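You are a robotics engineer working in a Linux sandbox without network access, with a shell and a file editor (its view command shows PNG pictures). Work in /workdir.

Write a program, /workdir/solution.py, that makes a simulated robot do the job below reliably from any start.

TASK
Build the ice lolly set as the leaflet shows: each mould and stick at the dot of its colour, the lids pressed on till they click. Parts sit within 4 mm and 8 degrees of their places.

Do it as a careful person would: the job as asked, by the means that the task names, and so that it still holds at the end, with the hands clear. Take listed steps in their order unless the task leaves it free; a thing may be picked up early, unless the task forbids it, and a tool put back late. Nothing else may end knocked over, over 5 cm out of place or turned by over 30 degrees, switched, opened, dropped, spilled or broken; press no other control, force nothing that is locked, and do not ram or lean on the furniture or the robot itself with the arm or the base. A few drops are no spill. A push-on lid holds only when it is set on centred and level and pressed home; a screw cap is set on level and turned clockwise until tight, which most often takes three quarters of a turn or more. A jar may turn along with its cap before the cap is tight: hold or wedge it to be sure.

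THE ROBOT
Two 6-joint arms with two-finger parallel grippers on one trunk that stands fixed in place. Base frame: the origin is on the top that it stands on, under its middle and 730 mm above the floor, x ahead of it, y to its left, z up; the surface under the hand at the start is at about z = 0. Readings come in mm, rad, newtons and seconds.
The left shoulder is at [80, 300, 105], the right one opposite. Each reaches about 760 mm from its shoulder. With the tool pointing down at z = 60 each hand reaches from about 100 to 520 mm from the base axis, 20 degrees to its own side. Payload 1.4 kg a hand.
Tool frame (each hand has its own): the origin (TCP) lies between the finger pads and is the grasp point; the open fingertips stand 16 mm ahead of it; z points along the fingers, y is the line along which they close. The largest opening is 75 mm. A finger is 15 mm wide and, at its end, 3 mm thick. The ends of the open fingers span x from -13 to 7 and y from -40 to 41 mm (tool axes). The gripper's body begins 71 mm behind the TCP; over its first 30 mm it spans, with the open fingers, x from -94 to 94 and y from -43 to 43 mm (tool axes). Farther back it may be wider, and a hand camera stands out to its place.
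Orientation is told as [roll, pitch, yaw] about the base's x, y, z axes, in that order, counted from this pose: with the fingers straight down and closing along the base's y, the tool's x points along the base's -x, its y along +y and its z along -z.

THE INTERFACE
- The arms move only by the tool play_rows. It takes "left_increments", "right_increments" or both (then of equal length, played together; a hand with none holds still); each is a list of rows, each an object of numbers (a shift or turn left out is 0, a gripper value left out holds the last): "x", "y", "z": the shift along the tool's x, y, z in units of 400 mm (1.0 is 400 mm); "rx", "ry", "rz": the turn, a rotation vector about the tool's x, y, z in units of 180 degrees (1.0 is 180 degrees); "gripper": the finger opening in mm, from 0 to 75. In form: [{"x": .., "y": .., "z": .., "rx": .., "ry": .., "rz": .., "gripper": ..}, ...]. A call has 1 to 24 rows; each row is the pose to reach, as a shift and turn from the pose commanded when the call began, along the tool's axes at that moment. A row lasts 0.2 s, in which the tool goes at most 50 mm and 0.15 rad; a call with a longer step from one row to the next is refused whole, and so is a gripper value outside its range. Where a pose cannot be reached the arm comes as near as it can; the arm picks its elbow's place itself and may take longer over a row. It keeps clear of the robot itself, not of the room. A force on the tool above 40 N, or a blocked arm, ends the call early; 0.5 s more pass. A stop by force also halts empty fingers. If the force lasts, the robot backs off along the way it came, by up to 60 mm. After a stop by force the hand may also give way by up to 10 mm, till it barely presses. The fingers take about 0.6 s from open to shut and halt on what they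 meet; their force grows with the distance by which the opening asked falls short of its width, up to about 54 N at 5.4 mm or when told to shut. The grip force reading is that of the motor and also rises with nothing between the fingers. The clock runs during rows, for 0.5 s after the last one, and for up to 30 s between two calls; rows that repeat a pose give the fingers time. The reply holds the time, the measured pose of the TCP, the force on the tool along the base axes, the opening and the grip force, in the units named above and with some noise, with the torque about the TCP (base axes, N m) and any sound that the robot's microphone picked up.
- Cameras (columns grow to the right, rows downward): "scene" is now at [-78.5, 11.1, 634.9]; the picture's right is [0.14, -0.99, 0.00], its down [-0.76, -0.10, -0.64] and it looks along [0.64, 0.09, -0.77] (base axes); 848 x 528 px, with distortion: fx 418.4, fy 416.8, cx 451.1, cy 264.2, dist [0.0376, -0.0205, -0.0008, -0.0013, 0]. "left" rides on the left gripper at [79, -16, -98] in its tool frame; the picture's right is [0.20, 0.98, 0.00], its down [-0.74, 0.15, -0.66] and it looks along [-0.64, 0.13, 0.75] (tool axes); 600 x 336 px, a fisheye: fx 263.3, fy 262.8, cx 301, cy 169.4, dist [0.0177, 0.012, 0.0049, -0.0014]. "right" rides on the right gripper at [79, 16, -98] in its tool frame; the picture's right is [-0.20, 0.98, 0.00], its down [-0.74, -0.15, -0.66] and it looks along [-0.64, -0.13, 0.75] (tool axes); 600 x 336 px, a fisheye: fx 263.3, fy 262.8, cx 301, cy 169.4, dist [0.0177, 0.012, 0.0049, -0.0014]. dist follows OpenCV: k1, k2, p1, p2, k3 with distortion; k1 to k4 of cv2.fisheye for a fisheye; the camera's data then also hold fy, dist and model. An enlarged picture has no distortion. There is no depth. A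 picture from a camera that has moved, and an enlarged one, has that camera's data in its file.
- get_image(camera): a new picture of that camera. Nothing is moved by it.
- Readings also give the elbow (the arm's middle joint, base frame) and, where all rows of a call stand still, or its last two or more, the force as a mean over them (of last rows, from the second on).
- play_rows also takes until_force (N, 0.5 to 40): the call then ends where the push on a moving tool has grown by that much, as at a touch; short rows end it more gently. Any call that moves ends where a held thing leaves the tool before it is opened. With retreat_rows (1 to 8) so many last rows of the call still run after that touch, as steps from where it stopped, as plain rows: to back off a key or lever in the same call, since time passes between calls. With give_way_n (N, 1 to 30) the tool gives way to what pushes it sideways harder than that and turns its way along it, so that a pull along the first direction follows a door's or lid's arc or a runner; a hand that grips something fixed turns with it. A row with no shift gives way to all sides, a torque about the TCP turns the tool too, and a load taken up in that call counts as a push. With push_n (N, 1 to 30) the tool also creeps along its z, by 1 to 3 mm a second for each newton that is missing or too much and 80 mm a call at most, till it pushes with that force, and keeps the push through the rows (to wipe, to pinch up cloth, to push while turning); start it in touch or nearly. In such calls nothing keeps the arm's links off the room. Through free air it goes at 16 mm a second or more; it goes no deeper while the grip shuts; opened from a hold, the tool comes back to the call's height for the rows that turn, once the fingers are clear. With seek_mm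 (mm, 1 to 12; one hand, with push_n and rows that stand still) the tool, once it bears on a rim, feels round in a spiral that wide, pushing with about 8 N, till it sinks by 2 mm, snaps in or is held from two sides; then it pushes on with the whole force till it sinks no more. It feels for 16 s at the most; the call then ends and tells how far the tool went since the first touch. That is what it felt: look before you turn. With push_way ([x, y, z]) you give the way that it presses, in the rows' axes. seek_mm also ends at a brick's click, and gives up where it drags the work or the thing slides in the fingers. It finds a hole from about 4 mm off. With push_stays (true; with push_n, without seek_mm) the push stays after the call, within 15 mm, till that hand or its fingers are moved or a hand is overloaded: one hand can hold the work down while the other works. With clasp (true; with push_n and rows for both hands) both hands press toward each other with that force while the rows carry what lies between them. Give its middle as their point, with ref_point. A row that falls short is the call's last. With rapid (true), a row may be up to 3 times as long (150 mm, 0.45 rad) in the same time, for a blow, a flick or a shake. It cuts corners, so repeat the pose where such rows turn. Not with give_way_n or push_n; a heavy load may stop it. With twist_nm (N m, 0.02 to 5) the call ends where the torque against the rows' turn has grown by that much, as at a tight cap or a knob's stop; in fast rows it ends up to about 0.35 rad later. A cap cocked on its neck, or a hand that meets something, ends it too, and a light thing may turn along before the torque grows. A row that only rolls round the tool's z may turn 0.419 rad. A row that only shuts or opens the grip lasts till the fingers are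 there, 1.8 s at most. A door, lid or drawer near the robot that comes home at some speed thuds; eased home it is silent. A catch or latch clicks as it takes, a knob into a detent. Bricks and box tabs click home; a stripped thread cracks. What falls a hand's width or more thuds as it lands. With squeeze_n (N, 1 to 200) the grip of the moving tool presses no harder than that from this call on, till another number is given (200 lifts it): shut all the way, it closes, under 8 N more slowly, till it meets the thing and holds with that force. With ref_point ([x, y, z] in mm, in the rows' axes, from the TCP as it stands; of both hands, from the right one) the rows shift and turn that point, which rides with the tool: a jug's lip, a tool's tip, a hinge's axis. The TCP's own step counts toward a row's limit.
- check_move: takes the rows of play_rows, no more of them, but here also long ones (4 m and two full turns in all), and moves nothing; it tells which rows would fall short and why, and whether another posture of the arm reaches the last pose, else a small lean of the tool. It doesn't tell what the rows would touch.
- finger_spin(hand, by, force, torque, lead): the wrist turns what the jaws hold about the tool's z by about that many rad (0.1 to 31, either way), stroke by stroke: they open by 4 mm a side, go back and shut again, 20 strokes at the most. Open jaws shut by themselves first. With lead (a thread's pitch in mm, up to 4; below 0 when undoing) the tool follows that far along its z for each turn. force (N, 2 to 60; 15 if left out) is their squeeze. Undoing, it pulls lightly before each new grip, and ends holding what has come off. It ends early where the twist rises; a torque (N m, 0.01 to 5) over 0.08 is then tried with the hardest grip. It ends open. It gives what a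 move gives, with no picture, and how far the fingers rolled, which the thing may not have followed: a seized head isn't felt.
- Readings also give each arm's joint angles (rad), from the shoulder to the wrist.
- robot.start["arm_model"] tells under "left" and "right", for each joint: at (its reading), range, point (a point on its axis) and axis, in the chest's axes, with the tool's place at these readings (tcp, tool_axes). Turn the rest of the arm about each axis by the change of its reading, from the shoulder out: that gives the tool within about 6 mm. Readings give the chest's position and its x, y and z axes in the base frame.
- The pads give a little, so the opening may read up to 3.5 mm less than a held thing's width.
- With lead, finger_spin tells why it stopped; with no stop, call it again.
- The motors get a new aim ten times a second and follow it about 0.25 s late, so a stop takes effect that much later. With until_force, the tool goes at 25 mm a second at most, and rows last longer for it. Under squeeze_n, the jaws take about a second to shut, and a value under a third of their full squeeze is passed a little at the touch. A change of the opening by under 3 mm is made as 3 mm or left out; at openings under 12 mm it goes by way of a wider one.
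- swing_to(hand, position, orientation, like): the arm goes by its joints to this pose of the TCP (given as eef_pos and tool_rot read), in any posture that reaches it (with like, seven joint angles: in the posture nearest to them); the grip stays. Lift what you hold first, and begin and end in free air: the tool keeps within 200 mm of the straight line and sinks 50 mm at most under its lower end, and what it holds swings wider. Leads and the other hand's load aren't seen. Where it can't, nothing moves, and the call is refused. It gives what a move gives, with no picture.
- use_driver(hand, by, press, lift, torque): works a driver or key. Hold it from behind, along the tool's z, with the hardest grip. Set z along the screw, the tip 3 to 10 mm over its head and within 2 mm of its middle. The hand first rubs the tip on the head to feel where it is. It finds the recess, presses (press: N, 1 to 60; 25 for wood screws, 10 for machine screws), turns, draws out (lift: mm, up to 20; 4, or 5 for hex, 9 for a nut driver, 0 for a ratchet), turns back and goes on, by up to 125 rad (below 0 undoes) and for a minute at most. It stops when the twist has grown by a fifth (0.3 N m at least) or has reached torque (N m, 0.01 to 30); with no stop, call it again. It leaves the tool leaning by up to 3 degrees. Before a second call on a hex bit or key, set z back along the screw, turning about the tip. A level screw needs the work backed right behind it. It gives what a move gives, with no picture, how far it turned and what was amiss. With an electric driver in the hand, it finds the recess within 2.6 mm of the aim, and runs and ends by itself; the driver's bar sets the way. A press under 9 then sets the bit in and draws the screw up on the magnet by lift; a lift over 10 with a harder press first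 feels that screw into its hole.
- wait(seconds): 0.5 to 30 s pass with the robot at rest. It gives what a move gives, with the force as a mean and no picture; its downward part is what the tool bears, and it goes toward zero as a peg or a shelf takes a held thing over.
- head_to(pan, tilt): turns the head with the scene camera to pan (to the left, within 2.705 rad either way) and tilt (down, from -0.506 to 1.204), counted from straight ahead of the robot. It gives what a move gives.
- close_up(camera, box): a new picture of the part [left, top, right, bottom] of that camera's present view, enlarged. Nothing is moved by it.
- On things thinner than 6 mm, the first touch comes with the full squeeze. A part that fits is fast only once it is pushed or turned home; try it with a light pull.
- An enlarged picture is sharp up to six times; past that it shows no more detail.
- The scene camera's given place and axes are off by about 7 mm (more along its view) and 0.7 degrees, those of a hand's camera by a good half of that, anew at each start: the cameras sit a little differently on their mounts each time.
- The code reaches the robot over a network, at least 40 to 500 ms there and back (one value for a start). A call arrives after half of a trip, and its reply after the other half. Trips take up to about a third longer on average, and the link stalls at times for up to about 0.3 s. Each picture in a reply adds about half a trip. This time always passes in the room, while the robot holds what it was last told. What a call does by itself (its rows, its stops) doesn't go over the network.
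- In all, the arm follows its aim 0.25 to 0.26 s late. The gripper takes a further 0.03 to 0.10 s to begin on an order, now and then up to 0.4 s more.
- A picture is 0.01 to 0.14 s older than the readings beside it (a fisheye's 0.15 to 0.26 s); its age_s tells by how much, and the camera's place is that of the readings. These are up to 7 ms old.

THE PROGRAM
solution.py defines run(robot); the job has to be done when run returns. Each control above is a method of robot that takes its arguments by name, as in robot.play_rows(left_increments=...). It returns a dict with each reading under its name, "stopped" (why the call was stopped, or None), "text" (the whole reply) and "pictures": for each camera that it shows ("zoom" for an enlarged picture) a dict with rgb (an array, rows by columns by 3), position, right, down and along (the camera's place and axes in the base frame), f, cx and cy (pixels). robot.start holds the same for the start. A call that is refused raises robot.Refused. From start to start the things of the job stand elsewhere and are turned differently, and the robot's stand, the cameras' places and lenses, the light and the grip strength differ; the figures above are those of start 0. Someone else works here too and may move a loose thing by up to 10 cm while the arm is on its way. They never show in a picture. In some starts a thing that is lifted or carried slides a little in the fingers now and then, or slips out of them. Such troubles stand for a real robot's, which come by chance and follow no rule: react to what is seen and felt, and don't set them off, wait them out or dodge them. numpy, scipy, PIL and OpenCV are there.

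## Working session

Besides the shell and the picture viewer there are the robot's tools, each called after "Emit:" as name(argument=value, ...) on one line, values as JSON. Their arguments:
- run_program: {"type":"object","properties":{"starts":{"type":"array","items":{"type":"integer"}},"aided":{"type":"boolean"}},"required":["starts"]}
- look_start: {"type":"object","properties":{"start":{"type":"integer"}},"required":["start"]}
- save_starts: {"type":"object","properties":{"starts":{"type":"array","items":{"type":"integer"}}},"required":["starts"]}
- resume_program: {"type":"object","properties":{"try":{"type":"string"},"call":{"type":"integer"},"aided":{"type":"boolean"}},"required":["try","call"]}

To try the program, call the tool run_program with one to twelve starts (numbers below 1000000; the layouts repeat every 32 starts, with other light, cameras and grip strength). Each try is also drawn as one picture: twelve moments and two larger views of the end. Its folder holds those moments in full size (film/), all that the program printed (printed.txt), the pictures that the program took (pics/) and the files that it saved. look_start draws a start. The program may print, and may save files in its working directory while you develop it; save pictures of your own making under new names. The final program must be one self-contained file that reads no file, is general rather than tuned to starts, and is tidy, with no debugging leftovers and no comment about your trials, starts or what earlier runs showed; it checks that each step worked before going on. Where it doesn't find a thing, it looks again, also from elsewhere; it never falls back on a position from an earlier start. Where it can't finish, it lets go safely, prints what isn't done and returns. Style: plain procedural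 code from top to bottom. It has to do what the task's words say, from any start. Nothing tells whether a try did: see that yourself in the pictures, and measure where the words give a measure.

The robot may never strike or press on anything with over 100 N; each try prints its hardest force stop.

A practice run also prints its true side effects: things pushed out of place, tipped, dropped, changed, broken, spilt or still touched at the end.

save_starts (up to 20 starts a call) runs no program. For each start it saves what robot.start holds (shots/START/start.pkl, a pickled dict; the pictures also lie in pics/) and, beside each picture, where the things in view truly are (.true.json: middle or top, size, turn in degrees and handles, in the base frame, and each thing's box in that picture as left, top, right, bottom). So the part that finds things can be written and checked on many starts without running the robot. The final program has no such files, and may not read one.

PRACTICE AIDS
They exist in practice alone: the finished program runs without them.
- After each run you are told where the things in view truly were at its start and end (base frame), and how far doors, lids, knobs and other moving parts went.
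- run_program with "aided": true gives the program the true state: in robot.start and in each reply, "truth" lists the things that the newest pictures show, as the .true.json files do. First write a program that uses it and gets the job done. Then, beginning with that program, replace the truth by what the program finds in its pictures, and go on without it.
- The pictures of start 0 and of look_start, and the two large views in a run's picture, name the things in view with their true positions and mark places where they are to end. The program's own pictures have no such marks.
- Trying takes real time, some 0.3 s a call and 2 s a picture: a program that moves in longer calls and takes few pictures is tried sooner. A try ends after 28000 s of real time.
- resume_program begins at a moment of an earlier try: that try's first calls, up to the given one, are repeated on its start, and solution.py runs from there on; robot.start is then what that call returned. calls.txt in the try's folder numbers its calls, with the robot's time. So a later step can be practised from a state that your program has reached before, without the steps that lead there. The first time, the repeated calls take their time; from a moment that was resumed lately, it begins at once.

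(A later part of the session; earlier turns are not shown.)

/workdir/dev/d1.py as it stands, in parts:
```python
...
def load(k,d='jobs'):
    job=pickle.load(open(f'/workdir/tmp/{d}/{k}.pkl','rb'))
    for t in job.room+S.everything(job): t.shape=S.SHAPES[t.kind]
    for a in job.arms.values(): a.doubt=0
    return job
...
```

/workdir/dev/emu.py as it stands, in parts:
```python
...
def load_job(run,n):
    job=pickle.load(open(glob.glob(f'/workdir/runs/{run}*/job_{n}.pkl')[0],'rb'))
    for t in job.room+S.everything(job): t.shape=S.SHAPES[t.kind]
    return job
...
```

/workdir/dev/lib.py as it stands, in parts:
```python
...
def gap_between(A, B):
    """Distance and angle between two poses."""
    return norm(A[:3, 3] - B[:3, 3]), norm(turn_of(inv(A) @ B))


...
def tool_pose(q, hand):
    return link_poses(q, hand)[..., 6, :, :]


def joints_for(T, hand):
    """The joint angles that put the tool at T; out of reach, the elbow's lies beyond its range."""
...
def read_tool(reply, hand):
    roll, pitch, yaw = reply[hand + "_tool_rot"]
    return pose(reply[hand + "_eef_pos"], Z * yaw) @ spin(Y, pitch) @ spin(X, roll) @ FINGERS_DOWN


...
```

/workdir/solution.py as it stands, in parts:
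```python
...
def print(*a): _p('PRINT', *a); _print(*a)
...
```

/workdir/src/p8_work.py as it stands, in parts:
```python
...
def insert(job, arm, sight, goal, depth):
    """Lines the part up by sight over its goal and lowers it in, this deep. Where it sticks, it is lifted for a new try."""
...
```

```bash
cd /workdir; cat dev/debug.py; cat dev/emu.py; ls runs/049_start124 | head -50; sed -n 405,460p runs/049_start124/calls.txt | cut -c1-300
```

```text
# ======== development hooks
import pickle as _pk, os as _os, time as _tm, copy as _cp, traceback as _tb, json as _js
np.set_printoptions(precision=1, suppress=True, linewidth=200)
_CFG = _js.loads('''CFGTEXT''')
_LOG = open('log.txt', 'w', buffering=1)
_G = Record(n=0, t=0, job=None, t0=_tm.time(), k=0, pics=[])
_print = print
def _p(*a): _print(f'[{_G.n} {_G.t:.0f}s {_tm.time()-_G.t0:.0f}r]', *a, file=_LOG)
class _Robot:
    def __init__(s, r): s.r = r; s.start = r.start; s.Refused = r.Refused
    def __getattr__(s, name):
        f = getattr(s.r, name)
        def call(**k):
            out = f(**k); _G.n += 1; _G.t = out.get('t', _G.t); _G.last = out
            if name in ('close_up', 'get_image'): _G.pics = _G.pics[-1:] + [out['pictures']]
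            if name == 'play_rows':
                extra = [l for l in out['text'].split('\n') if not l.startswith(('left_', 'right_', 't:', 'chest', 'head'))]
                extra = [l for l in extra if l.strip() and not l.startswith(('stops so far', 'hardest'))]
                if 'heard' in out['text'] and _CFG.get('keys'): _p(list(out))
                extra = [l for l in extra if 'joints allow' not in l]
                if (extra and _CFG.get('text')) or out['stopped'] or any(w in out['text'] for w in ('sound', 'short', 'click', 'thud', 'leant', 'heard')): _p('   TEXT', extra)
            return out
        return call
def _say(t): return f"{t.colour} {t.kind} {middle_of(t)} yaw {np.degrees(heading(t.T[:3,1]))-90:.1f} tilt {np.degrees(np.arccos(np.clip(t.T[2,2],-1,1))):.1f} m {getattr(t,'match',0):.2f}/{getattr(t,'seen',0):.0f}"
def _six(v): return np.r_[v[:3], np.degrees(v[3:])]
def _overlay(view, things, scene):
    im = (255 * np.clip(view.image / np.percentile(view.image, 99.5), 0, 1) ** .75).astype(np.uint8)[..., ::-1].copy()
    for t in things:
        for u, v in edge_points(view, t, scene, 6).uv: cv2.circle(im, (int(u * 16), int(v * 16)), 13, (255, 0, 255) if t.colour != 'purple' else (0, 255, 0), -1, cv2.LINE_AA, 4)
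    return cv2.resize(im, (im.shape[1] * 500 // im.shape[0], 500), interpolation=cv2.INTER_AREA)
def _shot(views, things, scene, tag):
    _os.makedirs('dbg', exist_ok=True)
    cv2.imwrite(f'dbg/{_G.n:04d}_{tag}.jpg', np.hstack([_overlay(v, things, scene) for v in views]), [1, 88])
def _wrap(name):
    def deco(new):
        old = globals()[name]; globals()[name] = lambda *a, **k: new(old, *a, **k)
    return deco
def _slim(v):
    v = _cp.copy(v); v.image = np.float16(v.image); return v
@_wrap('look')
def _(old, job, arm, points, targets, freedoms, *a):
    T0, g0, fix0 = arm.T, arm.grasp, arm.fix
    pre = _pk.dumps((_bare(job), arm.hand, points, targets, freedoms, a)) if _CFG.get('keep') else 0
    views = old(job, arm, points, targets, freedoms, *a)
    who = _tb.extract_stack()[-3].name
    _p('  look', who, 'hand', _six(offset(pose(T0[:3, 3]), arm.T @ inv(T0))), '|', *[_six(f.moved) for f in freedoms[:2]], '|', *[f'{t.kind} {t.match:.2f}/{t.seen:.0f}' for t in targets])
    _shot(views, targets, everything(job), who)
    _pk.dump((_G.n, who, arm.hand, targets[0].kind, arm.q, arm.trail, fix0, arm.fix, arm.T, arm.grasp), open('looks.pkl', 'ab'))
    if _CFG.get('keep'): _pk.dump((pre, _G.pics[-2:], who), open(f'dbg/{_G.n:04d}.pkl', 'wb'))
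    return views
@_wrap('find_stand')
def _(old, job):
    T = job.base.T; r = old(job); _p('  stand', _six(offset(T, job.base.T @ inv(T))), f'{job.base.match:.2f}'); return r
@_wrap('fit_arm')
def _(old, job, arm, s):
    before = _six(offset(job.base.T, s[-1][1] @ inv(arm.T @ arm.mount))); old(job, arm, s)
    _p('  cal', arm.hand, len(s), f'm {job.base.match:.2f} pred', before, 'after', _six(offset(job.base.T, s[-1][1] @ inv(arm.T @ arm.mount))))
@_wrap('calibrate')
def _(old, job, arm):
    if _CFG.get('survey'):
        _save(job, 'job_0.pkl'); v = wide_view(job, 'scene'); _shot([v], job.parts + [job.base], everything(job), 'survey'); raise SystemError('done')
    r = old(job, arm); _p('calibrated', arm.hand, 'zero', np.degrees(arm.zero), 'mount', _six(offset(np.eye(4), inv(arm.told_mount) @ arm.mount)), 'stand', _six(offset(job.base.T, arm.stand))); return r
@_wrap('settle')
def _(old, job, arm, T, *a):
    n = _G.n; left = old(job, arm, T, *a)
    _p('    settle', a, 'x', _G.n - n, f'z {T[2,3]:.1f} left', left, f'{np.degrees(gap_between(arm.T,T)[1]):.1f}deg F', np.array(_G.last[arm.hand + '_force'])); return left
@_wrap('reach')
def _(old, job, arm, T, *a, **k):
    P = arm.T[:3, 3]; old(job, arm, T, *a, **k)
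    if _CFG.get('reach'): _p('      reach', T[:3, 3] - P, 'err', T[:3, 3] - arm.T[:3, 3], f'{np.degrees(gap_between(arm.T,T)[1]):.1f}deg bias', np.round(np.degrees(arm.bias) * 100))
@_wrap('route')
def _(old, job, arm, *a):
    way, gaps = old(job, arm, *a); _p('    route', arm.hand, len(way), f'gaps {gaps[0]:.0f} {gaps.min():.0f} {gaps[-1]:.0f}', way[-1]); return way, gaps
@_wrap('set_fingers')
def _(old, job, arm, *a):
    old(job, arm, *a); _p('    fingers', *a, '->', arm.opening, _G.last[arm.hand + '_grip_force'])
@_wrap('press')
def _(old, job, arm, f):
    z = arm.T[:3, 3].copy(); old(job, arm, f); _p('    press', f, 'moved', arm.T[:3, 3] - z, 'high', arm.held and round(arm.held.T[2, 3] - 81, 1), 'clicks', job.clicks)
@_wrap('survey')
def _(old, job, *a):
    n = len(job.parts); old(job, *a)
    _p('survey', a, 'missing', [(c, missing(job, c)) for c in WANTED if missing(job, c)])
    for t in job.parts[n:]: _p('   ', _say(t))
@_wrap('choose')
def _(old, job, seats):
    plan = old(job, seats)
    if hasattr(plan, 'shift'): _p('PLAN DRAG', _say(plan.item), plan.arm.hand, plan.cost, plan.shift[:2, 3], (plan.item.T @ plan.touch)[:3, 2] * 100); return plan
    T = plan.item.T @ plan.grip.coming
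    _p('PLAN', _say(plan.item), 'x', plan.x, plan.arm.hand, f'cost {plan.cost:.1f} skew {np.degrees(gap_between(plan.grip.tool, plan.grip.coming)[1]):.0f} tilt {np.degrees(np.arccos(-T[2,2])):.0f}', [f'{g.width:.0f} {g.tool[:3, 3]} {g.tool[:3, 2]}' for g in [plan.grip] + ([plan.second] if plan.meeting is not None else [])], 'meet' if plan.meeting is not None else '')
    return plan
@_wrap('place')
def _(old, job, arm, x):
    item = arm.held
    try: old(job, arm, x)
    finally: _p('PLACED' if item.seat is not None else 'FAILED', _say(item), 'off', carry(inv(drawn_pose(job, item.kind, x)), middle_of(item)) - item.shape.middle)
def print(*a): _p('PRINT', *a); _print(*a)
@_wrap('forget')
def _(old, job, item):
    _p('FORGET', _tb.extract_stack()[-3].name, _say(item)); old(job, item)
def _bare(job):
    j = _cp.copy(job); j.robot = None; j.lenses = {c: Record(lens=v.lens, image=np.zeros(v.image.shape[:2] + (0,))) for c, v in job.lenses.items()}
    return j
def _save(job, name): _pk.dump(_bare(job), open(name, 'wb'))
@_wrap('take_stock')
def _(old, job):
    _G.job = job; _save(job, f'job_{_G.n}.pkl')
    if (empty_seats(job) or [[0]])[0][0] == _CFG.get('until') or _G.k >= _CFG.get('seats', 99): raise SystemError('done')
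    _G.k += 1; old(job)
def _load(name):
    job = _pk.load(open(name, 'rb'))
    for t in job.room + everything(job): t.shape = SHAPES[t.kind]; t.__dict__.setdefault('shifts', 0)
    for a in job.arms.values(): a.__dict__.setdefault('astray', False)
    if hasattr(job, 'scene_fix'): job.scene_mount = inv(inv(job.scene_fix) @ job.scene_T) @ job.scene_T
    return job
_run = run
def run(robot):
    robot = _Robot(robot)
    try:
        if _CFG.get('resume'):
            job = _load(_CFG['resume']); job.robot = robot; _G.n = int(_CFG['resume'].split('_')[-1][:-4])
            if _CFG.get('exp'): exec(open(_CFG['exp']).read(), globals()); experiment(job)
            else: build(job); finish(job)
        else: _run(robot)
    except SystemError: pass
    except Exception: print(_tb.format_exc()[-700:])
    finally:
        _p('END', _tb.format_exc()[-1500:])
        if _G.job: print('seated', sum(t.seat is not None for t in _G.job.parts), 'calls', _G.n, f'real {_tm.time()-_G.t0:.0f}')
import pickle,numpy as np,cv2,sys,time,os,json
os.system('cat /workdir/src/p*.py > /workdir/dev/lib.py') if not os.environ.get('NOBUILD') else 0
import lib as S, mont
np.set_printoptions(precision=1,suppress=True,linewidth=170)
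class Emu:
    def __init__(s,run):
        s.L=pickle.load(open(run+'/log.pkl','rb')); s.start=s.L[0]['start']; s.wide=s.L[1]['pic']; s.tiles=[l['pic'] for l in s.L[4:]]; s.n=0
    def get_image(s,camera): return dict(pictures={camera:s.wide})
    def close_up(s,camera,box):
        s.n+=1; v=S.Record(lens=s.wide,T=np.eye(4)); r=S.sight_line(v,np.array([box[:2],box[2:]],float)); r=r[:,:2]/r[:,2:]
        f=min(848/(r[1,0]-r[0,0]),527/(r[1,1]-r[0,1])); c=np.array([424,263.5])-f*r.mean(0)
        u,w=np.meshgrid(np.arange(848.),np.arange(527.)); P=np.stack([(u-c[0])/f,(w-c[1])/f,u*0+1],-1)
        uv=S.project(v,P).astype(np.float32); out=ref=cv2.remap(s.wide['rgb'],uv[...,0],uv[...,1],cv2.INTER_CUBIC); best=np.zeros(u.shape)
        for t in s.tiles:
            uv=S.project(S.Record(lens=t),P).astype(np.float32); m=np.minimum(np.minimum(uv[...,0],846-uv[...,0]),np.minimum(uv[...,1],525-uv[...,1]))
            if (m>best).any():
                im=cv2.remap(t['rgb'],uv[...,0],uv[...,1],cv2.INTER_CUBIC); g=ref[m>0].mean()/im[m>0].mean()
                out=np.where((m>best)[...,None],np.clip(im*g,0,255),out); best=np.maximum(m,best)
        return dict(pictures=dict(zoom=dict({k:s.wide[k] for k in('position','right','down','along')},rgb=out.astype(np.uint8),f=f,cx=c[0],cy=c[1])))
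def newjob(e):
    job=S.Record(robot=e,arms={h:S.new_arm(e.start,h) for h in S.SIDE},white={},lenses={},scene_mount=np.eye(4),parts=[],fixtures=[],room=[S.thing('table',T=np.eye(4)),S.thing('trunk',T=np.eye(4))])
    for h,a in job.arms.items(): S.note_tool(a,S.read_tool(e.L[1]['r'],h))
    return job
def overlay(view,things,scale=1,scene=None):
    im=cv2.resize((255*np.clip(view.image/np.percentile(view.image,99.5),0,1)**.75).astype(np.uint8)[...,::-1],None,fx=scale,fy=scale,interpolation=cv2.INTER_CUBIC)
    for t in things:
        if len(t.shape.edges): P=S.edge_points(view,t,[x for x in scene or things if x.kind not in('wall','table','trunk')],3).uv
        else:
            for o in S.outlines(view,t) if t.kind not in('wall','table','trunk') else []: cv2.polylines(im,[np.int32(o*scale)],True,(255,255,0),1)
            P=S.pixels(view,S.carry(t.T,np.outer(np.arange(-600,600,10),S.Y))) if t.kind=='wall' else []
        for u,v in P: cv2.circle(im,(int(((u+.5)*scale-.5)*16),int(((v+.5)*scale-.5)*16)),10,(0,0,255),-1,cv2.LINE_AA,4)
    return im
def tilt(t): return np.degrees(np.arccos(np.clip(t.T[2,2],-1,1)))
def say(t): return f"{t.colour} {t.kind} {S.middle_of(t)} yaw {np.degrees(S.heading(t.T[:3,1]))-90:.0f} tilt {tilt(t):.0f} m {getattr(t,'match',0):.2f} seen {getattr(t,'seen',0):.0f}"
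import glob
def load_look(run,n):
    pre,pics,who=pickle.load(open(glob.glob(f'/workdir/runs/{run}*/dbg/{n:04d}.pkl')[0],'rb'))
    job,hand,points,targets,freedoms,a=pickle.loads(pre)
    for t in job.room+S.everything(job): t.shape=S.SHAPES[t.kind]
    it=iter(pics); job.robot=S.Record(close_up=lambda **k:dict(pictures=next(it)),get_image=lambda **k:dict(pictures=next(it)))
    return job,job.arms[hand],points,targets,freedoms,a
def read_pic(f):
    p=json.load(open(f[:-3]+'json')); p={k:(np.array(v) if isinstance(v,list) else v) for k,v in p.items()}; p['rgb']=cv2.imread(f)[...,::-1].copy(); return p
def load_job(run,n):
    job=pickle.load(open(glob.glob(f'/workdir/runs/{run}*/job_{n}.pkl')[0],'rb'))
    for t in job.room+S.everything(job): t.shape=S.SHAPES[t.kind]
    return job
def why_not(job,item,hand,skew=S.UPRIGHT,top=12):
    arm=job.arms[hand]; g=S.grips_of(item.kind); tools=item.T@g.tools@skew
    ang=S.link_angles(arm,tools); room=S.joint_room(ang-arm.zero); rows=[]
    ok=np.flatnonzero((room>0.04)&(tools[:,2,2]<=0))
    obs=S.obstacles(job,item)
    for k in ok:
        parts=S.arm_parts(arm,arm.fix@S.link_poses(ang[k],hand),g.widths[k]+S.SPARE)[:5]
        G=np.array([[S.clearance(S.balls_of(p),[o]) for o in obs]+[4*S.clearance(S.balls_of(p),[item])-2] for p in parts])
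        i,j=np.unravel_index(G.argmin(),G.shape)
        rows.append((G.min(),f"{parts[i].kind} vs {(obs+[item])[j].colour} {(obs+[item])[j].kind}",g.widths[k],g.tools[k][:3,3],np.round(tools[k][:3,2],2),np.round(ang[k],2),G.min(1)))
    rows.sort(key=lambda r:-r[0])
    print(len(ok),'reachable')
    for r in rows[:top]: print(f'{r[0]:.1f}',*r[1:])
def pic_index(run):
    calls=[int(l.split()[0]) for l in open(f'/workdir/runs/{run}/calls.txt') if l[0].isdigit() and l.split()[3] in('close_up','get_image')]
    pics=sorted((f for f in glob.glob(f'/workdir/runs/{run}/pics/*.png') if '/000_' not in f),key=lambda f:int(f.split('/')[-1].split('_')[0]))
    assert len(calls)==len(pics),(len(calls),len(pics))
    return dict(zip(calls,pics))
calls.txt
dbg
film
film.png
job_122.pkl
job_156.pkl
job_196.pkl
job_230.pkl
job_265.pkl
job_300.pkl
job_339.pkl
job_378.pkl
job_421.pkl
job_81.pkl
log.txt
looks.pkl
pics
printed.txt
solution.py
405 437.2 s close_up
406 438.6 s play_rows
407 439.3 s play_rows
408 440.1 s play_rows
409 440.9 s play_rows
410 441.6 s play_rows
411 442.4 s play_rows
412 443.2 s play_rows
413 444.3 s play_rows
414 445.7 s play_rows
415 446.7 s play_rows
416 449.6 s play_rows
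417 451.2 s play_rows
418 452.3 s play_rows
419 453.9 s play_rows
420 454.0 s close_up
421 454.1 s close_up
422 454.3 s get_image
423 454.4 s close_up
424 458.6 s play_rows
425 461.3 s play_rows
426 462.9 s wait
427 463.7 s swing_to
428 465.3 s wait
429 467.0 s wait
430 468.7 s wait
431 470.3 s wait
432 472.0 s wait
433 473.8 s wait
434 475.4 s wait
435 477.1 s wait
436 478.8 s wait
```

```bash
cd /workdir; tail -60 runs/049_start124/log.txt | cut -c1-400
```

```text
[364 395s 409r]   look aim hand [-1.6  1.6  0.2  0.3  0.1  0.3] | [ 0.1 -0.  -0.2  0.1 -0.   0.1] [ 0.3 -0.1  0.   0.   0.  -0. ] | mould 0.81/375 base 0.64/563 frame 0.85/59 deck 0.96/757 mould 0.80/139
[368 398s 412r]     settle (0.9, 7) x 4 z 140.8 left [ 0.5 -0.6  0.9] 0.2deg F [-0.4  0.5 -2.2]
[369 399s 412r]     settle (1.2, 2) x 1 z 123.3 left [-0.6 -0.6 -1.3] 0.3deg F [ 1.1 -0.4  1.2]
[371 401s 414r]     settle (1.2, 2) x 2 z 110.3 left [-0.6 -0.  -1.3] 0.2deg F [ 0.6  0.2 -1.1]
[372 402s 414r]     settle (1.2, 2) x 1 z 97.3 left [-0.5 -0.1 -0. ] 0.1deg F [ 1.3 -0.5  2.6]
[374 404s 416r]     settle (1.2, 2) x 2 z 81.3 left [-1.6  0.2 -1.3] 0.2deg F [5.  0.6 1.4]
[375 405s 417r]     fingers 49.0 -> 49.0 0.0
[378 407s 420r]   look place hand [-1.5 -3.4 -0.2 -0.1 -0.4  0.3] | [-1.3  0.2  1.6  0.3  0.1  0.7] | mould 0.74/233 deck 0.84/683
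[378 407s 420r] PLACED green mould [393.1 113.2  51.1] yaw -98.7 tilt 0.3 m 0.74/233 off [ 0.3 -2.   1.6]
[380 407s 422r] PLAN white lid [154.6 172.5   7.5] yaw 25.8 tilt 0.0 m 1.00/225 x 60 right cost 3.2 skew 0 tilt 22 ['48 [-6.2  0.  20.5] [ 0.4  0.  -0.9]'] 
[380 407s 422r]     route left 65 gaps 9 9 80 [ 0.  -0.6  1.2  1.4  0.   0. ]
[382 414s 425r]     route right 77 gaps 75 34 34 [ 1.4  0.7  1.1  1.1 -0.3 -0.9]
[385 421s 428r]     settle (3, 2) x 1 z 57.5 left [-1.3 -0.5  0.4] 0.2deg F [1.4 0.7 2.4]
[387 421s 430r]   look come_to hand [ 0.4 -0.8 -3.5 -0.  -0.   0. ] | [-0.4 -0.2  0.5  0.5  0.3  0.2] | lid 0.93/329
[390 424s 431r]     settle (1.5, 3) x 3 z 45.1 left [-0.8  0.  -0.9] 0.2deg F [0.5 5.1 1.4]
[392 426s 433r]     settle (1.1, 4) x 2 z 21.1 left [0.2 0.8 1.1] 0.1deg F [ 0.1 -6.  -1.1]
[393 427s 433r]     fingers 0 45 -> 47.0 50.1
[396 429s 437r]   look see_held hand [-0.1 -0.1  0.   0.   0.   0. ] | [-0.1 -0.4 -0.4 -0.2 -0.1 -0. ] | lid 0.76/242
[396 429s 438r]     route right 42 gaps 35 23 23 [0.6 0.3 1.4 1.1 0.3 0.7]
[399 434s 442r]   stand [-0.1  0.3  0.   0.   0.  -0. ] 0.23
[401 434s 445r]   look aim hand [-0.2 -1.  -0.4 -0.1 -0.1 -0.1] | [-0.5 -0.1  0.8  0.1 -0.3 -0. ] [-0. -0.  0.  0. -0. -0.] | lid 0.74/175 base 0.42/686 deck 0.96/1135 mould 0.88/239 mould 0.88/152
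[402 436s 446r]     settle (2, 2) x 1 z 120.6 left [ 0.5 -1.  -0.7] 0.3deg F [1.4 0.9 0.8]
[403 437s 446r]     settle (1.2, 3) x 1 z 111.6 left [-0.2 -0.  -1.1] 0.1deg F [3.3 3.4 2.6]
[405 437s 449r]   look aim hand [-1.  -0.4 -0.4 -0.2  0.2  0. ] | [-0.3  0.   0.4  0.1 -0.1  0.1] [ 0.1  0.1  0.   0.   0.  -0. ] | lid 0.76/177 base 0.37/704 deck 0.95/1004 mould 0.88/135 mould 0.84/126
[412 443s 453r]     settle (0.6, 7) x 7 z 108.8 left [0.7 0.2 0.5] 0.1deg F [-1.7 -0.1 -1.6]
[415 447s 456r]     press 8 moved [-0.3  0.5 -0.2] high 1.1 clicks 0
[416 450s 459r]    TEXT ['heard: snap']
[417 451s 461r]     press 22 moved [-0.4 -0.5 -1.1] high -0.1 clicks 1
[418 452s 461r]     fingers 57.0 -> 57.1 0.1
[421 454s 464r]   look place hand [-0.2  0.5 -0.   0.3 -0.  -0. ] | [0.2 0.4 1.4 0.2 0.1 0.4] | lid 0.92/297 mould 0.60/114
[421 454s 464r] PLACED white lid [369.4 -43.9  89.9] yaw 80.9 tilt 0.2 m 0.92/297 off [-0.8 -0.1  1.4]
[423 454s 466r] PLAN white lid [312.4 250.6  16.5] yaw 34.8 tilt 0.0 m 0.98/210 x 20 left cost 3.5 skew 0 tilt 29 ['48 [-4.4  0.  22.7] [ 0.5  0.  -0.9]'] 
[423 454s 466r]     route right 43 gaps 32 32 76 [ 0.  -0.6  1.2  1.4  0.   0. ]
[424 459s 468r]     route left 92 gaps 80 11 11 [-0.7 -0.3  2.4  0.9  0.5 -1.9]
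[425 461s 469r]    TEXT ["left hand out of reach, approached as far as the arm can: row 10 (row 10: the arm can't take that pose from this posture; short by 10.0 mm and 0.052 rad)"]
[425 461s 469r] PRINT Trying again: the left arm was stopped: out of reach
[427 464s 470r]     route left 150 gaps -15 -15 80 [ 0.  -0.6  1.2  1.4  0.   0. ]
[427 464s 470r] PRINT Trying again: the left arm cannot reach that far
[428 465s 471r]     route left 150 gaps -15 -15 80 [ 0.  -0.6  1.2  1.4  0.   0. ]
[428 465s 471r] PRINT Trying again: the left arm cannot reach that far
[429 467s 472r]     route left 150 gaps -15 -15 80 [ 0.  -0.6  1.2  1.4  0.   0. ]
[429 467s 472r] PRINT Trying again: the left arm cannot reach that far
[430 469s 473r]     route left 150 gaps -15 -15 80 [ 0.  -0.6  1.2  1.4  0.   0. ]
[430 469s 473r] PRINT Trying again: the left arm cannot reach that far
[431 470s 473r]     route left 150 gaps -15 -15 80 [ 0.  -0.6  1.2  1.4  0.   0. ]
[431 470s 473r] PRINT Trying again: the left arm cannot reach that far
[432 472s 474r]     route left 150 gaps -15 -15 80 [ 0.  -0.6  1.2  1.4  0.   0. ]
[432 472s 474r] PRINT Trying again: the left arm cannot reach that far
[433 474s 475r]     route left 150 gaps -15 -15 80 [ 0.  -0.6  1.2  1.4  0.   0. ]
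[433 474s 475r] PRINT Giving up: the left arm cannot reach that far
[434 475s 476r]     route left 150 gaps -15 -15 80 [ 0.  -0.6  1.2  1.4  0.   0. ]
[434 475s 476r] PRINT The hands are not yet clear: the left arm cannot reach that far
[435 477s 477r]     route left 150 gaps -15 -15 80 [ 0.  -0.6  1.2  1.4  0.   0. ]
[435 477s 477r] PRINT The hands are not yet clear: the left arm cannot reach that far
[436 479s 477r]     route left 150 gaps -15 -15 80 [ 0.  -0.6  1.2  1.4  0.   0. ]
[436 479s 477r] PRINT The hands are not yet clear: the left arm cannot reach that far
[436 479s 477r] PRINT Not in place: purple stick, yellow stick, red stick, orange stick, green stick, pink filler, white lid, white lid, white lid, white lid
[436 479s 477r] END NoneType: None

[436 479s 477r] PRINT seated 9 calls 436 real 477
```

```bash
cd /workdir; cat > tmp/probe.py <<'E'
import numpy as np
def run(robot):
    r = robot.start
    print(r['text'])
    r = robot.wait(seconds=1)
    print(r['text'])
    import pickle
    pickle.dump({k:v for k,v in r.items() if k!='pictures'}, open('r.pkl','wb'))
E
cp solution.py tmp/sol_debug_049.py; cp tmp/probe.py solution.py; cat dev/b.sh
```

```text
#!/bin/bash
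cd /workdir; echo "${1:-{\}}" > dev/cfg.json; python3 - <<'P'
import glob,ast
s=''.join(open(f).read() for f in sorted(glob.glob('src/p*.py')))+open('dev/debug.py').read().replace('CFGTEXT',open('dev/cfg.json').read().strip())
ast.parse(s); open('solution.py','w').write(s)
P
cat dev/cfg.json
```

Emit:
resume_program(try="049_start124", call=425)

```text
start 124: the program ran to its end; ended at 463 s after 1 calls; force stops 0; side effects: none; picture: runs/050_start124/film.png
truly, at the start (base frame, mm): lolly stand base middle [377.0, 7.0, 13.0], turned -100.0 degrees; end frame middle [391.0, -313.0, 43.0], turned -2.0 degrees; end frame middle [456.0, -315.0, 43.0], turned -2.0 degrees; mould deck middle [364.0, -216.0, 24.0], turned -2.0 degrees; lolly mould middle [426.0, 460.0, 38.0], turned 42.0 degrees; lolly stick middle [445.0, 294.0, 58.0], turned 0.0 degrees; lolly mould middle [544.0, 326.0, 38.0], turned 137.0 degrees; lolly stick middle [337.0, 294.0, 58.0], turned 0.0 degrees; lolly mould middle [341.0, 460.0, 38.0], turned 17.0 degrees; lolly stick middle [499.0, 294.0, 58.0], turned 0.0 degrees; lolly mould middle [467.0, 393.0, 47.0], turned -143.0 degrees; lolly stick middle [391.0, 294.0, 58.0], turned 0.0 degrees; lolly mould middle [289.0, 429.0, 38.0], turned -84.0 degrees; lolly stick middle [283.0, 294.0, 58.0], turned 0.0 degrees; lolly filler middle [308.0, -341.0, 41.0], turned 48.0 degrees; drip lid middle [311.0, 242.0, 17.0], turned 34.0 degrees
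truly, at the end (base frame, mm): lolly stand base middle [376.0, 6.0, 13.0], turned -100.0 degrees; end frame middle [398.0, 136.0, 46.0], turned 80.0 degrees; end frame middle [354.0, -125.0, 46.0], turned 80.0 degrees; mould deck middle [376.0, 6.0, 65.0], turned -100.0 degrees; lolly mould middle [392.0, 104.0, 50.0], turned -99.0 degrees; lolly stick middle [444.0, 294.0, 58.0], turned 0.0 degrees; lolly mould middle [386.0, 64.0, 50.0], turned 80.0 degrees; lolly stick middle [336.0, 294.0, 58.0], turned 0.0 degrees; lolly mould middle [379.0, 25.0, 50.0], turned -99.0 degrees; lolly stick middle [498.0, 294.0, 58.0], turned 0.0 degrees; lolly mould middle [373.0, -14.0, 50.0], turned 80.0 degrees; lolly stick middle [390.0, 294.0, 58.0], turned 0.0 degrees; lolly mould middle [367.0, -53.0, 50.0], turned 80.0 degrees; lolly stick middle [282.0, 294.0, 58.0], turned 0.0 degrees; lolly filler middle [307.0, -341.0, 41.0], turned 48.0 degrees; drip lid middle [311.0, 242.0, 17.0], turned 34.0 degrees
t: 461.3
left_eef_pos: [207.3, 310.3, 382.8]
left_tool_rot: [1.163, -0.717, -1.448]
left_force: [-1.3, 0.8, 2.1]
left_moment: [0.0, 0.05, 0.04]
left_opening: 60.2
left_grip_force: 0.1
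left_joint angles: [0.274, -0.942, 0.0, 1.665, 1.154, 1.686, -0.775]
left_elbow: [-126.0, 352.8, 260.2]
left hand out of reach, approached as far as the arm can: row 10 (row 10: the arm can't take that pose from this posture; short by 10.0 mm and 0.052 rad)
right_eef_pos: [213.9, -308.6, 389.6]
right_tool_rot: [0.047, -1.005, -0.122]
right_force: [0.1, 1.0, 0.2]
right_moment: [-0.01, -0.04, -0.02]
right_opening: 57.1
right_grip_force: 0.1
right_joint angles: [-0.056, -0.59, 0.0, 1.244, 1.482, 1.581, 0.035]
right_elbow: [-66.9, -292.8, 324.0]
left joints allow a turn about the tool's z of: [0.0, 0.0]
chest position: [0.1, -0.1, 105.2]
chest axes: [[1.0, 0.0, 0.0], [0.0, 1.0, 0.0], [0.0, 0.0, 1.0]]
head pan, tilt: [-0.002, 0.899]
t: 462.9
left_eef_pos: [207.3, 310.3, 382.8]
left_tool_rot: [1.163, -0.717, -1.447]
left_force: [-0.5, 0.5, 0.0]
left_mean force: [-0.89, 0.63, 0.41]
left_moment: [0.01, 0.06, 0.05]
left_opening: 60.2
left_grip_force: 0.1
left_joint angles: [0.274, -0.942, 0.0, 1.665, 1.154, 1.686, -0.775]
left_elbow: [-126.0, 352.0, 259.9]
right_eef_pos: [213.8, -308.6, 389.6]
right_tool_rot: [0.047, -1.005, -0.122]
right_force: [0.1, 1.3, -1.3]
right_mean force: [0.45, 0.99, -0.45]
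right_moment: [-0.01, -0.05, -0.06]
right_opening: 57.1
right_grip_force: 0.0
right_joint angles: [-0.056, -0.59, 0.0, 1.244, 1.482, 1.58, 0.035]
right_elbow: [-66.9, -292.8, 324.0]
chest position: [0.1, -0.1, 105.2]
chest axes: [[1.0, 0.0, 0.0], [0.0, 1.0, 0.0], [0.0, 0.0, 1.0]]
head pan, tilt: [-0.002, 0.899]
```

```bash
cd /workdir; cat > tmp/q.py <<'E'
import sys; sys.path.insert(0,'dev')
from emu import *
np.set_printoptions(precision=3)
r=pickle.load(open('runs/050_start124/r.pkl','rb'))
for h in ('left','right'):
    T=S.read_tool(r,h); q=S.joints_for(T,h); print(h,q,r[h+'_joint angles'], S.gap_between(S.tool_pose(q,h),T))
    w=(T@S.inv(S.TOOL_PLACE))[:3,3]; print('wrist',w)
st=pickle.load(open(glob.glob('shots/*/start.pkl')[0],'rb'))
print(st['arm_model']['left'])
job=load_job('049_start124',421)
for h,a in job.arms.items(): print(h,a.q,a.angles,a.command,a.zero,a.bias)
E
python3 tmp/q.py
```

```text
left [ 2.866 -0.568  1.711 -3.02  -0.118  2.367] [0.274, -0.942, 0.0, 1.665, 1.154, 1.686, -0.775] (np.float64(1.2710574864626038e-13), np.float64(0.0))
wrist [ 54.549 301.544 461.427]
right [-0.058 -0.589  1.243  1.482 -0.007 -0.034] [-0.056, -0.59, 0.0, 1.244, 1.482, 1.58, 0.035] (np.float64(0.0), np.float64(0.0))
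wrist [  97.075 -302.16   515.796]
{'at': [0.00873, 0.44104, 0.0, 1.28299, 1.42454, 1.56137, 0.01204], 'range': [[-2.58309, 3.01942], [-1.53589, 2.05949], [0.0, 0.0], [0.03491, 3.05433], [-1.53589, 1.53589], [0.03491, 3.10669], [-2.05949, 2.05949]], 'point': [[60.0, 300.0, -40.9], [80.0, 299.8, 0.0], [80.0, 299.8, 0.0], [192.7, 298.8, 238.8], [444.0, 296.6, 260.7], [482.9, 296.3, 186.4], [443.2, 296.3, 151.4]], 'axis': [[0.0, 0.0, -1.0], [0.0088, 1.0, 0.0], [0.0, 0.0, 0.0], [0.0088, 1.0, 0.0], [0.0088, 1.0, 0.0], [0.9999, -0.0088, -0.0069], [0.007, 0.0093, 0.9999]], 'slides': [False, False, False, False, False, False, False], 'tcp': [398.3, 294.9, 20.7], 'tool_axes': [[-1.0, -0.0032, 0.007], [-0.0033, 1.0, -0.0093], [-0.007, -0.0093, -0.9999]]}
left [-0.025 -0.596  1.26   1.441 -0.012 -0.049] [-0.012 -0.607  1.268  1.442 -0.001  0.003] [-0.016 -0.585  1.241  1.45  -0.016 -0.051] [ 0.014 -0.01   0.005 -0.009  0.01   0.051] [-0.002 -0.001 -0.     0.    -0.006  0.   ]
right [0.618 0.358 1.313 1.238 0.249 0.696] [0.638 0.352 1.319 1.202 0.267 0.745] [0.615 0.366 1.309 1.24  0.25  0.703] [ 0.018 -0.014  0.002 -0.039  0.02   0.048] [-0.003 -0.002  0.    -0.003  0.002  0.004]
```

```bash
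cd /workdir; grep -n "out of reach" runs/049_*/log.txt | cut -c1-300; echo; grep -n -B8 -A6 "TEXT.*out of reach" runs/049_start97/log.txt | cut -c1-260; echo; grep -n -B8 -A6 "TEXT.*out of reach" runs/049_start101/log.txt | cut -c1-260; echo; grep -c "out of reach" runs/04[3-8]_*/log.txt | grep -v ":0"
```

```text
runs/049_start101/log.txt:271:[453 627s 557r]    TEXT ['left hand out of reach, approached as far as the arm can: row 1 (row 1: joint 4 at its end (1 is at the shoulder); short by 12.0 mm and 0.035 rad)']
runs/049_start101/log.txt:272:[453 627s 557r] PRINT Trying again: the left arm was stopped: out of reach
runs/049_start124/log.txt:259:[425 461s 469r]    TEXT ["left hand out of reach, approached as far as the arm can: row 10 (row 10: the arm can't take that pose from this posture; short by 10.0 mm and 0.052 rad)"]
runs/049_start124/log.txt:260:[425 461s 469r] PRINT Trying again: the left arm was stopped: out of reach
runs/049_start97/log.txt:407:[748 722s 792r]    TEXT ["left hand out of reach, approached as far as the arm can: row 9 (row 9: the arm can't take that pose from this posture; short by 14.0 mm and 0.035 rad)"]
runs/049_start97/log.txt:408:[748 722s 792r] PRINT Trying again: the left arm was stopped: out of reach

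399-[699 705s 769r]    TEXT ['heard: snap']
400-[700 706s 770r]     press 22 moved [-0.5  0.  -1.6] high -0.4 clicks 4
401-[701 707s 771r]     fingers 57.0 -> 57.0 0.0
402-[704 709s 774r]   look place hand [ 1.6  0.8 -0.4  0.  -0.1 -0. ] | [ 0.6  0.1  0.3 -0.2  0.  -0.4] | lid 0.90/299 mould 0.65/76
403-[704 709s 774r] PLACED white lid [339.6  53.8  88.8] yaw -259.5 tilt 0.2 m 0.90/299 off [-0.2  0.4  0.3]
404-[706 709s 778r]     route left 41 gaps 32 32 80 [ 0.  -0.6  1.2  1.4  0.   0. ]
405-[747 714s 790r] PLAN DRAG white lid [643.4 295.8   7.5] yaw 54.9 tilt 0.0 m 0.96/151 left 8.039164457976725 [-53.8  83.3] [ 50.6 -14.4 -85. ]
406-[747 714s 790r]     route left 89 gaps 80 20 20 [ 0.1  0.8  1.   0.8 -0.2  0.8]
407:[748 722s 792r]    TEXT ["left hand out of reach, approached as far as the arm can: row 9 (row 9: the arm can't take that pose from this posture; short by 14.0 mm and 0.035 rad)"]
408-[748 722s 792r] PRINT Trying again: the left arm was stopped: out of reach
409-[750 724s 796r] PRINT Trying again: the left arm has no free way
410-[751 728s 801r] PRINT Trying again: the left arm has no free way
411-[752 732s 805r] PRINT Trying again: the left arm has no free way
412-[753 736s 810r] PRINT Trying again: the left arm has no free way
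413-[754 740s 815r] PRINT Trying again: the left arm has no free way

263-[444 615s 548r]    TEXT ['heard: snap']
264-[445 617s 549r]     press 22 moved [-0.2  0.1 -1.5] high -0.6 clicks 1
265-[446 618s 550r]     fingers 57.0 -> 56.8 0.0
266-[449 620s 553r]   look place hand [ 0.7  0.5 -0.7  0.  -0.1  0. ] | [-0.1  0.1 -0.   0.1  0.   0.7] | lid 0.91/315 mould 0.86/93
267-[449 620s 553r] PLACED white lid [369.3 -73.6  88.5] yaw 83.8 tilt 0.1 m 0.91/315 off [ 0.8 -0.2 -0. ]
268-[451 620s 555r] PLAN white lid [334.  221.1  16.5] yaw -0.0 tilt 0.0 m 0.96/198 x 20 left cost 3.4 skew 0 tilt 27 ['48 [-6.6  0.  19.1] [ 0.4  0.  -0.9]'] 
269-[451 620s 555r]     route right 43 gaps 37 37 73 [ 0.  -0.6  1.2  1.4  0.   0. ]
270-[452 626s 557r]     route left 43 gaps 80 18 18 [-0.3 -0.2  2.2  0.7  0.1  0.3]
271:[453 627s 557r]    TEXT ['left hand out of reach, approached as far as the arm can: row 1 (row 1: joint 4 at its end (1 is at the shoulder); short by 12.0 mm and 0.035 rad)']
272-[453 627s 557r] PRINT Trying again: the left arm was stopped: out of reach
273-[455 630s 559r]     route left 5 gaps 80 80 80 [ 0.  -0.6  1.2  1.4  0.   0. ]
274-[458 632s 561r] PLAN white lid [334.  221.1  16.5] yaw -0.0 tilt 0.0 m 0.96/198 x 20 left cost 3.6 skew 0 tilt 31 ['48 [-8.3  0.  20.2] [ 0.5  0.  -0.9]'] 
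275-[458 632s 561r]     route left 37 gaps 80 18 18 [-0.4 -0.2  2.3  0.6  0.2  0.3]
276-[460 638s 563r]     settle (3, 2) x 1 z 66.2 left [ 1.5  1.4 -0.3] 0.5deg F [-1.  -0.9  0.5]
277-[462 638s 565r]   look come_to hand [ 0.9 -0.9 -0.9  0.1 -0.1  0. ] | [-0.3  0.   0.2  0.1 -0.1  0.2] | lid 0.98/407

runs/044_start69/log.txt:2
runs/044_start80/log.txt:8
```

```bash
cd /workdir; grep -n "TEXT\|PRINT\|route left" runs/049_start101/log.txt | cut -c1-220 | head -70; ls runs/049_start101/*.pkl; grep -n -B4 -A3 "TEXT.*out of reach" runs/044_start69/log.txt runs/044_start80/log.txt | cut -c1-260 | head -60
```

```text
22:[25 28s 48r]     route left 43 gaps 50 43 43 [-0.7  0.3  1.6  1.1  0.1  0.5]
24:[28 34s 51r]     route left 61 gaps 53 53 62 [-1.2 -0.4  2.3  0.9  0.5 -1.4]
26:[31 41s 56r]     route left 71 gaps 68 68 68 [-1.   0.9  0.6  1.4  0.5  1.2]
28:[34 49s 61r]     route left 65 gaps 74 57 57 [-0.4  0.1  1.8  1.4 -0.5 -1.5]
30:[37 56s 66r]     route left 20 gaps 64 64 72 [-0.6  0.7  0.9  1.4  0.  -1.1]
32:[40 61s 69r]     route left 66 gaps 68 65 65 [-1.3  0.3  1.4  1.2  0.6  1.8]
34:[43 69s 74r]     route left 29 gaps 65 65 78 [-0.5  0.8  0.8  1.4 -0.5  1.1]
36:[46 74s 78r]     route left 30 gaps 77 60 60 [-0.5 -0.2  2.3  0.4 -0.1  0.4]
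38:[49 79s 82r]     route left 39 gaps 61 61 80 [ 0.  -0.6  1.2  1.4  0.   0. ]
122:[192 283s 247r]     route left 47 gaps 80 30 30 [-0.  -0.5  2.2  1.3  0.5  1.5]
129:[203 297s 258r]     route left 75 gaps 46 21 21 [-1.   0.7  0.7  1.3  0.4  0.8]
144:[232 330s 290r]     route left 55 gaps 31 30 30 [-0.   0.5  1.3  1.4  0.7  1.6]
151:[243 347s 301r]     route left 62 gaps 32 22 22 [-1.   0.4  1.3  0.9  0.5  0.7]
166:[268 374s 331r]     route left 51 gaps 28 28 32 [0.  0.  1.8 1.3 0.6 1.6]
173:[278 389s 341r]     route left 71 gaps 32 21 21 [-0.8  0.3  1.3  1.1  0.4  0.7]
188:[303 416s 375r]     route left 54 gaps 28 24 29 [ 0.1  0.5  1.3  1.4  0.4 -1. ]
195:[313 433s 386r]     route left 95 gaps 30 21 21 [-0.3  0.3  1.4  1.3 -0.4  1.8]
210:[337 461s 417r]     route left 58 gaps 32 8 8 [0.2 0.8 0.9 1.3 0.4 1.6]
217:[349 483s 430r]     route left 149 gaps 13 13 68 [-0.4 -0.   2.3 -0.5 -1.  -1.1]
225:[366 516s 455r]     route left 54 gaps 14 14 80 [ 0.  -0.6  1.2  1.4  0.   0. ]
263:[444 615s 548r]    TEXT ['heard: snap']
270:[452 626s 557r]     route left 43 gaps 80 18 18 [-0.3 -0.2  2.2  0.7  0.1  0.3]
271:[453 627s 557r]    TEXT ['left hand out of reach, approached as far as the arm can: row 1 (row 1: joint 4 at its end (1 is at the shoulder); short by 12.0 mm and 0.035 rad)']
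272:[453 627s 557r] PRINT Trying again: the left arm was stopped: out of reach
273:[455 630s 559r]     route left 5 gaps 80 80 80 [ 0.  -0.6  1.2  1.4  0.   0. ]
275:[458 632s 561r]     route left 37 gaps 80 18 18 [-0.4 -0.2  2.3  0.6  0.2  0.3]
282:[470 648s 573r]     route left 53 gaps 23 20 20 [-0.7  0.5  1.2  1.1 -0.5 -0.9]
296:[497 685s 608r]    TEXT ['heard: snap']
302:[504 690s 617r]     route left 52 gaps 34 16 16 [-0.3  0.1  2.   0.7  0.1  0.2]
309:[514 707s 629r]     route left 53 gaps 23 20 20 [-0.7  0.5  1.2  1.2 -0.4 -1. ]
317:[531 733s 656r]    TEXT ['heard: snap']
323:[538 738s 665r]     route left 53 gaps 35 15 15 [-0.2  0.3  1.7  0.8  0.1  0.2]
330:[548 755s 676r]     route left 53 gaps 23 21 21 [-0.6  0.5  1.2  1.3 -0.3 -1.1]
338:[566 781s 704r]    TEXT ['heard: snap']
344:[573 786s 713r]     route left 45 gaps 33 33 34 [-0.4  0.5  1.4  0.8 -0.   0. ]
351:[585 803s 725r]     route left 45 gaps 33 20 20 [-0.5  0.4  1.3  1.3 -0.4 -1.2]
359:[600 826s 749r]    TEXT ['heard: snap']
365:[607 831s 760r]     route left 54 gaps 32 23 23 [-0.  -0.3  2.2  0.5  0.   0. ]
372:[617 847s 772r]     route left 54 gaps 11 11 18 [-0.6  0.4  1.1  1.1 -0.7 -0.9]
389:[643 876s 809r]     route left 54 gaps 13 13 16 [-0.  -0.2  2.   1.2  0.   0. ]
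396:[655 896s 823r]     route left 34 gaps 11 11 20 [-0.   0.2  1.5  1.2  0.   0. ]
409:[679 921s 846r]     route left 22 gaps 12 12 19 [-0.  -0.3  2.2  0.5  0.   0. ]
416:[689 935s 857r]     route left 63 gaps 10 10 16 [-0.7  0.5  1.1  1.  -0.7 -0.8]
433:[717 966s 890r]     route left 54 gaps 11 11 17 [-0.   0.2  1.6  0.7  0.   0. ]
440:[727 982s 900r]     route left 54 gaps 8 8 18 [-0.6  0.5  1.   1.3 -0.6 -1. ]
457:[754 1011s 934r]     route left 46 gaps 14 14 18 [-0.  -0.4  2.2  0.7  0.   0. ]
464:[764 1027s 945r]     route left 54 gaps 9 9 18 [-0.5  0.4  1.1  1.4 -0.6 -1.1]
481:[789 1055s 976r]     route left 56 gaps 16 16 19 [-0.  -0.1  2.   0.4  0.   0. ]
488:[799 1071s 987r]     route left 57 gaps 11 11 19 [-0.3  0.3  1.3  1.3 -0.8 -1.3]
505:[822 1097s 1017r]     route left 51 gaps 17 17 80 [ 0.  -0.6  1.2  1.4  0.   0. ]
527:[856 1148s 1058r] PRINT The set is built.
530:[856 1148s 1058r] PRINT seated 19 calls 856 real 1058
runs/049_start101/job_123.pkl
runs/049_start101/job_154.pkl
runs/049_start101/job_189.pkl
runs/049_start101/job_230.pkl
runs/049_start101/job_266.pkl
runs/049_start101/job_301.pkl
runs/049_start101/job_335.pkl
runs/049_start101/job_395.pkl
runs/049_start101/job_449.pkl
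runs/049_start101/job_456.pkl
runs/049_start101/job_502.pkl
runs/049_start101/job_536.pkl
runs/049_start101/job_571.pkl
runs/049_start101/job_605.pkl
runs/049_start101/job_641.pkl
runs/049_start101/job_677.pkl
runs/049_start101/job_715.pkl
runs/049_start101/job_752.pkl
runs/049_start101/job_787.pkl
runs/049_start101/job_820.pkl
runs/049_start101/job_852.pkl
runs/049_start101/job_87.pkl
runs/049_start101/looks.pkl
runs/044_start69/log.txt-900-[1466 1691s 1812r]   stand [-0.2 -0.1  0.  -0.  -0.   0. ] 0.33
runs/044_start69/log.txt-901-[1468 1691s 1821r] survey ('scene',) missing [('pink', ['filler'])]
runs/044_start69/log.txt-902-[1469 1691s 1825r] PLAN purple stick [168.9 -63.    4.9] yaw -49.3 tilt 89.3 m 0.72/488 x 60 right cost 4.0 skew 0 tilt 32 ['24 [-11.6   0.   86. ] [ 0.8  0.  -0.5]'] 
runs/044_start69/log.txt-903-[1469 1691s 1826r]     route right 59 gaps 73 25 25 [ 0.5  0.1  2.2  1.   0.5 -1.3]
runs/044_start69/log.txt:904:[1470 1701s 1826r]    TEXT ['right hand out of reach, approached as far as the arm can: row 2 (row 2: joint 4 at its end (1 is at the shoulder); short by 28.0 mm and 0.087 rad)']
runs/044_start69/log.txt-905-[1470 1701s 1826r] PRINT Trying again: the right arm was stopped: out of reach
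runs/044_start69/log.txt-906-[1474 1703s 1830r]   stand [ 0. -0. -0.  0.  0. -0.] 0.33
runs/044_start69/log.txt-907-[1476 1703s 1837r] survey ('scene',) missing [('pink', ['filler'])]
--
runs/044_start80/log.txt-581-[1071 1076s 1100r]     route right 69 gaps 80 10 10 [ 1.6 -0.3  2.4  1.2 -0.2  0.7]
runs/044_start80/log.txt-582-[1074 1088s 1103r]     settle (3, 2) x 1 z 54.0 left [ 0.3 -0.2 -1.6] 0.1deg F [-0.2  3.1  0.8]
runs/044_start80/log.txt-583-[1076 1088s 1105r]   look come_to hand [-0.5  1.2 -1.9 -0.1  0.1 -0. ] | [-2.7  2.2  0.2  3.3  1.2  0.2] | stick 0.90/226
runs/044_start80/log.txt-584-[1077 1090s 1105r]     settle (1.5, 3) x 1 z 41.8 left [ 0.7 -0.7 -0.4] 0.3deg F [-0.1  0.7  1.1]
runs/044_start80/log.txt:585:[1078 1091s 1106r]    TEXT ["right hand out of reach, approached as far as the arm can: row 2 (row 2: the arm would meet the robot's body; short by 6.0 mm and 0.0 rad)"]
runs/044_start80/log.txt-586-[1078 1091s 1106r] PRINT Trying again: the right arm was stopped: out of reach
runs/044_start80/log.txt-587-[1080 1093s 1107r]     route right 67 gaps 7 7 80 [ 0.  -0.6  1.2  1.4  0.   0. ]
runs/044_start80/log.txt-588-[1084 1100s 1113r] PLAN purple stick [ 128.1 -188.8    4.8] yaw -49.2 tilt 90.8 m 0.90/226 x 60 right cost 6.7 skew 1 tilt 15 ['12 [-12.6   0.   40.5] [1.  0.  0.3]', '24 [ 7.5  0.  87.8] [-0.6  0.  -0.8]'] meet
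runs/044_start80/log.txt-589-[1084 1100s 1113r]     route right 68 gaps 80 12 12 [ 1.6 -0.3  2.4  1.2 -0.2  0.7]
runs/044_start80/log.txt-590-[1087 1109s 1117r]     settle (3, 2) x 1 z 54.6 left [-0.4 -0.1  0.5] 0.3deg F [-0.5  0.2  1.6]
runs/044_start80/log.txt-591-[1089 1109s 1119r]   look come_to hand [-1.2  1.1 -1.4 -0.   0.1  0.1] | [-0.4  0.3  0.2  0.7 -0.7  0. ] | stick 0.89/212
runs/044_start80/log.txt-592-[1090 1111s 1119r]     settle (1.5, 3) x 1 z 41.8 left [ 0.1 -0.6  0.1] 0.4deg F [0.1 0.7 1.9]
runs/044_start80/log.txt:593:[1091 1112s 1120r]    TEXT ["right hand out of reach, approached as far as the arm can: row 2 (row 2: the arm would meet the robot's body; short by 9.0 mm and 0.0 rad)"]
runs/044_start80/log.txt-594-[1091 1112s 1120r] PRINT Trying again: the right arm was stopped: out of reach
runs/044_start80/log.txt-595-[1093 1114s 1121r]     route right 68 gaps 9 9 80 [ 0.  -0.6  1.2  1.4  0.   0. ]
runs/044_start80/log.txt-596-[1097 1121s 1127r] PLAN purple stick [ 127.6 -188.5    5. ] yaw -49.1 tilt 90.8 m 0.89/212 x 60 right cost 7.0 skew 0 tilt 15 ['12 [-13.    0.   40.4] [1.  0.  0.3]', '24 [ 7.7  0.  89.3] [-0.5  0.  -0.8]'] meet
runs/044_start80/log.txt-597-[1097 1121s 1128r]     route right 69 gaps 80 11 11 [ 1.6 -0.3  2.4  1.2 -0.2  0.7]
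runs/044_start80/log.txt-598-[1100 1131s 1131r]     settle (3, 2) x 1 z 55.1 left [-0.4 -0.8 -1.2] 0.1deg F [-0.2  0.8  1.6]
runs/044_start80/log.txt-599-[1102 1131s 1133r]   look come_to hand [-1.2  1.3 -1.2 -0.   0.1  0.1] | [-0.5 -0.   0.1  0.6 -0.9  0. ] | stick 0.90/207
runs/044_start80/log.txt-600-[1103 1132s 1133r]     settle (1.5, 3) x 1 z 42.2 left [-0.5 -0.5 -1.3] 0.3deg F [0.  0.7 0.8]
runs/044_start80/log.txt:601:[1104 1133s 1134r]    TEXT ["right hand out of reach, approached as far as the arm can: row 2 (row 2: the arm would meet the robot's body; short by 9.0 mm and 0.0 rad)"]
runs/044_start80/log.txt-602-[1104 1133s 1134r] PRINT Trying again: the right arm was stopped: out of reach
runs/044_start80/log.txt-603-[1107 1137s 1135r]     route right 68 gaps 8 8 80 [ 0.  -0.6  1.2  1.4  0.   0. ]
runs/044_start80/log.txt-604-[1111 1144s 1142r] PLAN purple stick [ 127.1 -188.5    5.1] yaw -49.1 tilt 90.7 m 0.90/207 x 60 right cost 7.7 skew 11 tilt 14 ['12 [-12.9   0.   40.5] [1.  0.  0.3]', '24 [ 7.5  0.  88.4] [-0.6  0.  -0.8]'] meet
runs/044_start80/log.txt-605-[1111 1144s 1142r]     route right 63 gaps 80 18 18 [ 1.5 -0.2  2.3  1.2 -0.2  0.5]
runs/044_start80/log.txt-606-[1113 1152s 1145r]     settle (3, 2) x 1 z 55.2 left [-0.6  0.5  0.7] 0.2deg F [ 0.  -1.8  1. ]
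runs/044_start80/log.txt-607-[1115 1152s 1147r]   look come_to hand [-1.3  0.8 -0.7 -0.   0.2 -0. ] | [ 0.5 -0.6  0.1 -0.2  0.3 -0.2] | stick 0.88/217
runs/044_start80/log.txt-608-[1116 1153s 1147r]     settle (1.5, 3) x 1 z 42.2 left [-1.1 -0.1  0.7] 0.2deg F [ 0.5 -0.2  2.5]
runs/044_start80/log.txt:609:[1117 1154s 1148r]    TEXT ["right hand out of reach, approached as far as the arm can: row 1 (row 1: the arm would meet the robot's body; short by 4.0 mm and 0.0 rad)"]
runs/044_start80/log.txt-610-[1117 1154s 1148r] PRINT Trying again: the right arm was stopped: out of reach
runs/044_start80/log.txt-611-[1119 1156s 1149r]     route right 64 gaps 11 11 80 [ 0.  -0.6  1.2  1.4  0.   0. ]
runs/044_start80/log.txt-612-[1123 1163s 1156r] PLAN purple stick [ 127.6 -189.1    5.2] yaw -49.3 tilt 90.8 m 0.88/217 x 60 right cost 6.8 skew 5 tilt 21 ['12 [-12.6   0.   39.2] [0.9 0.  0.4]', '10 [ 0.   8.  87.5] [ 0.  -0.6 -0.8]'] meet
```

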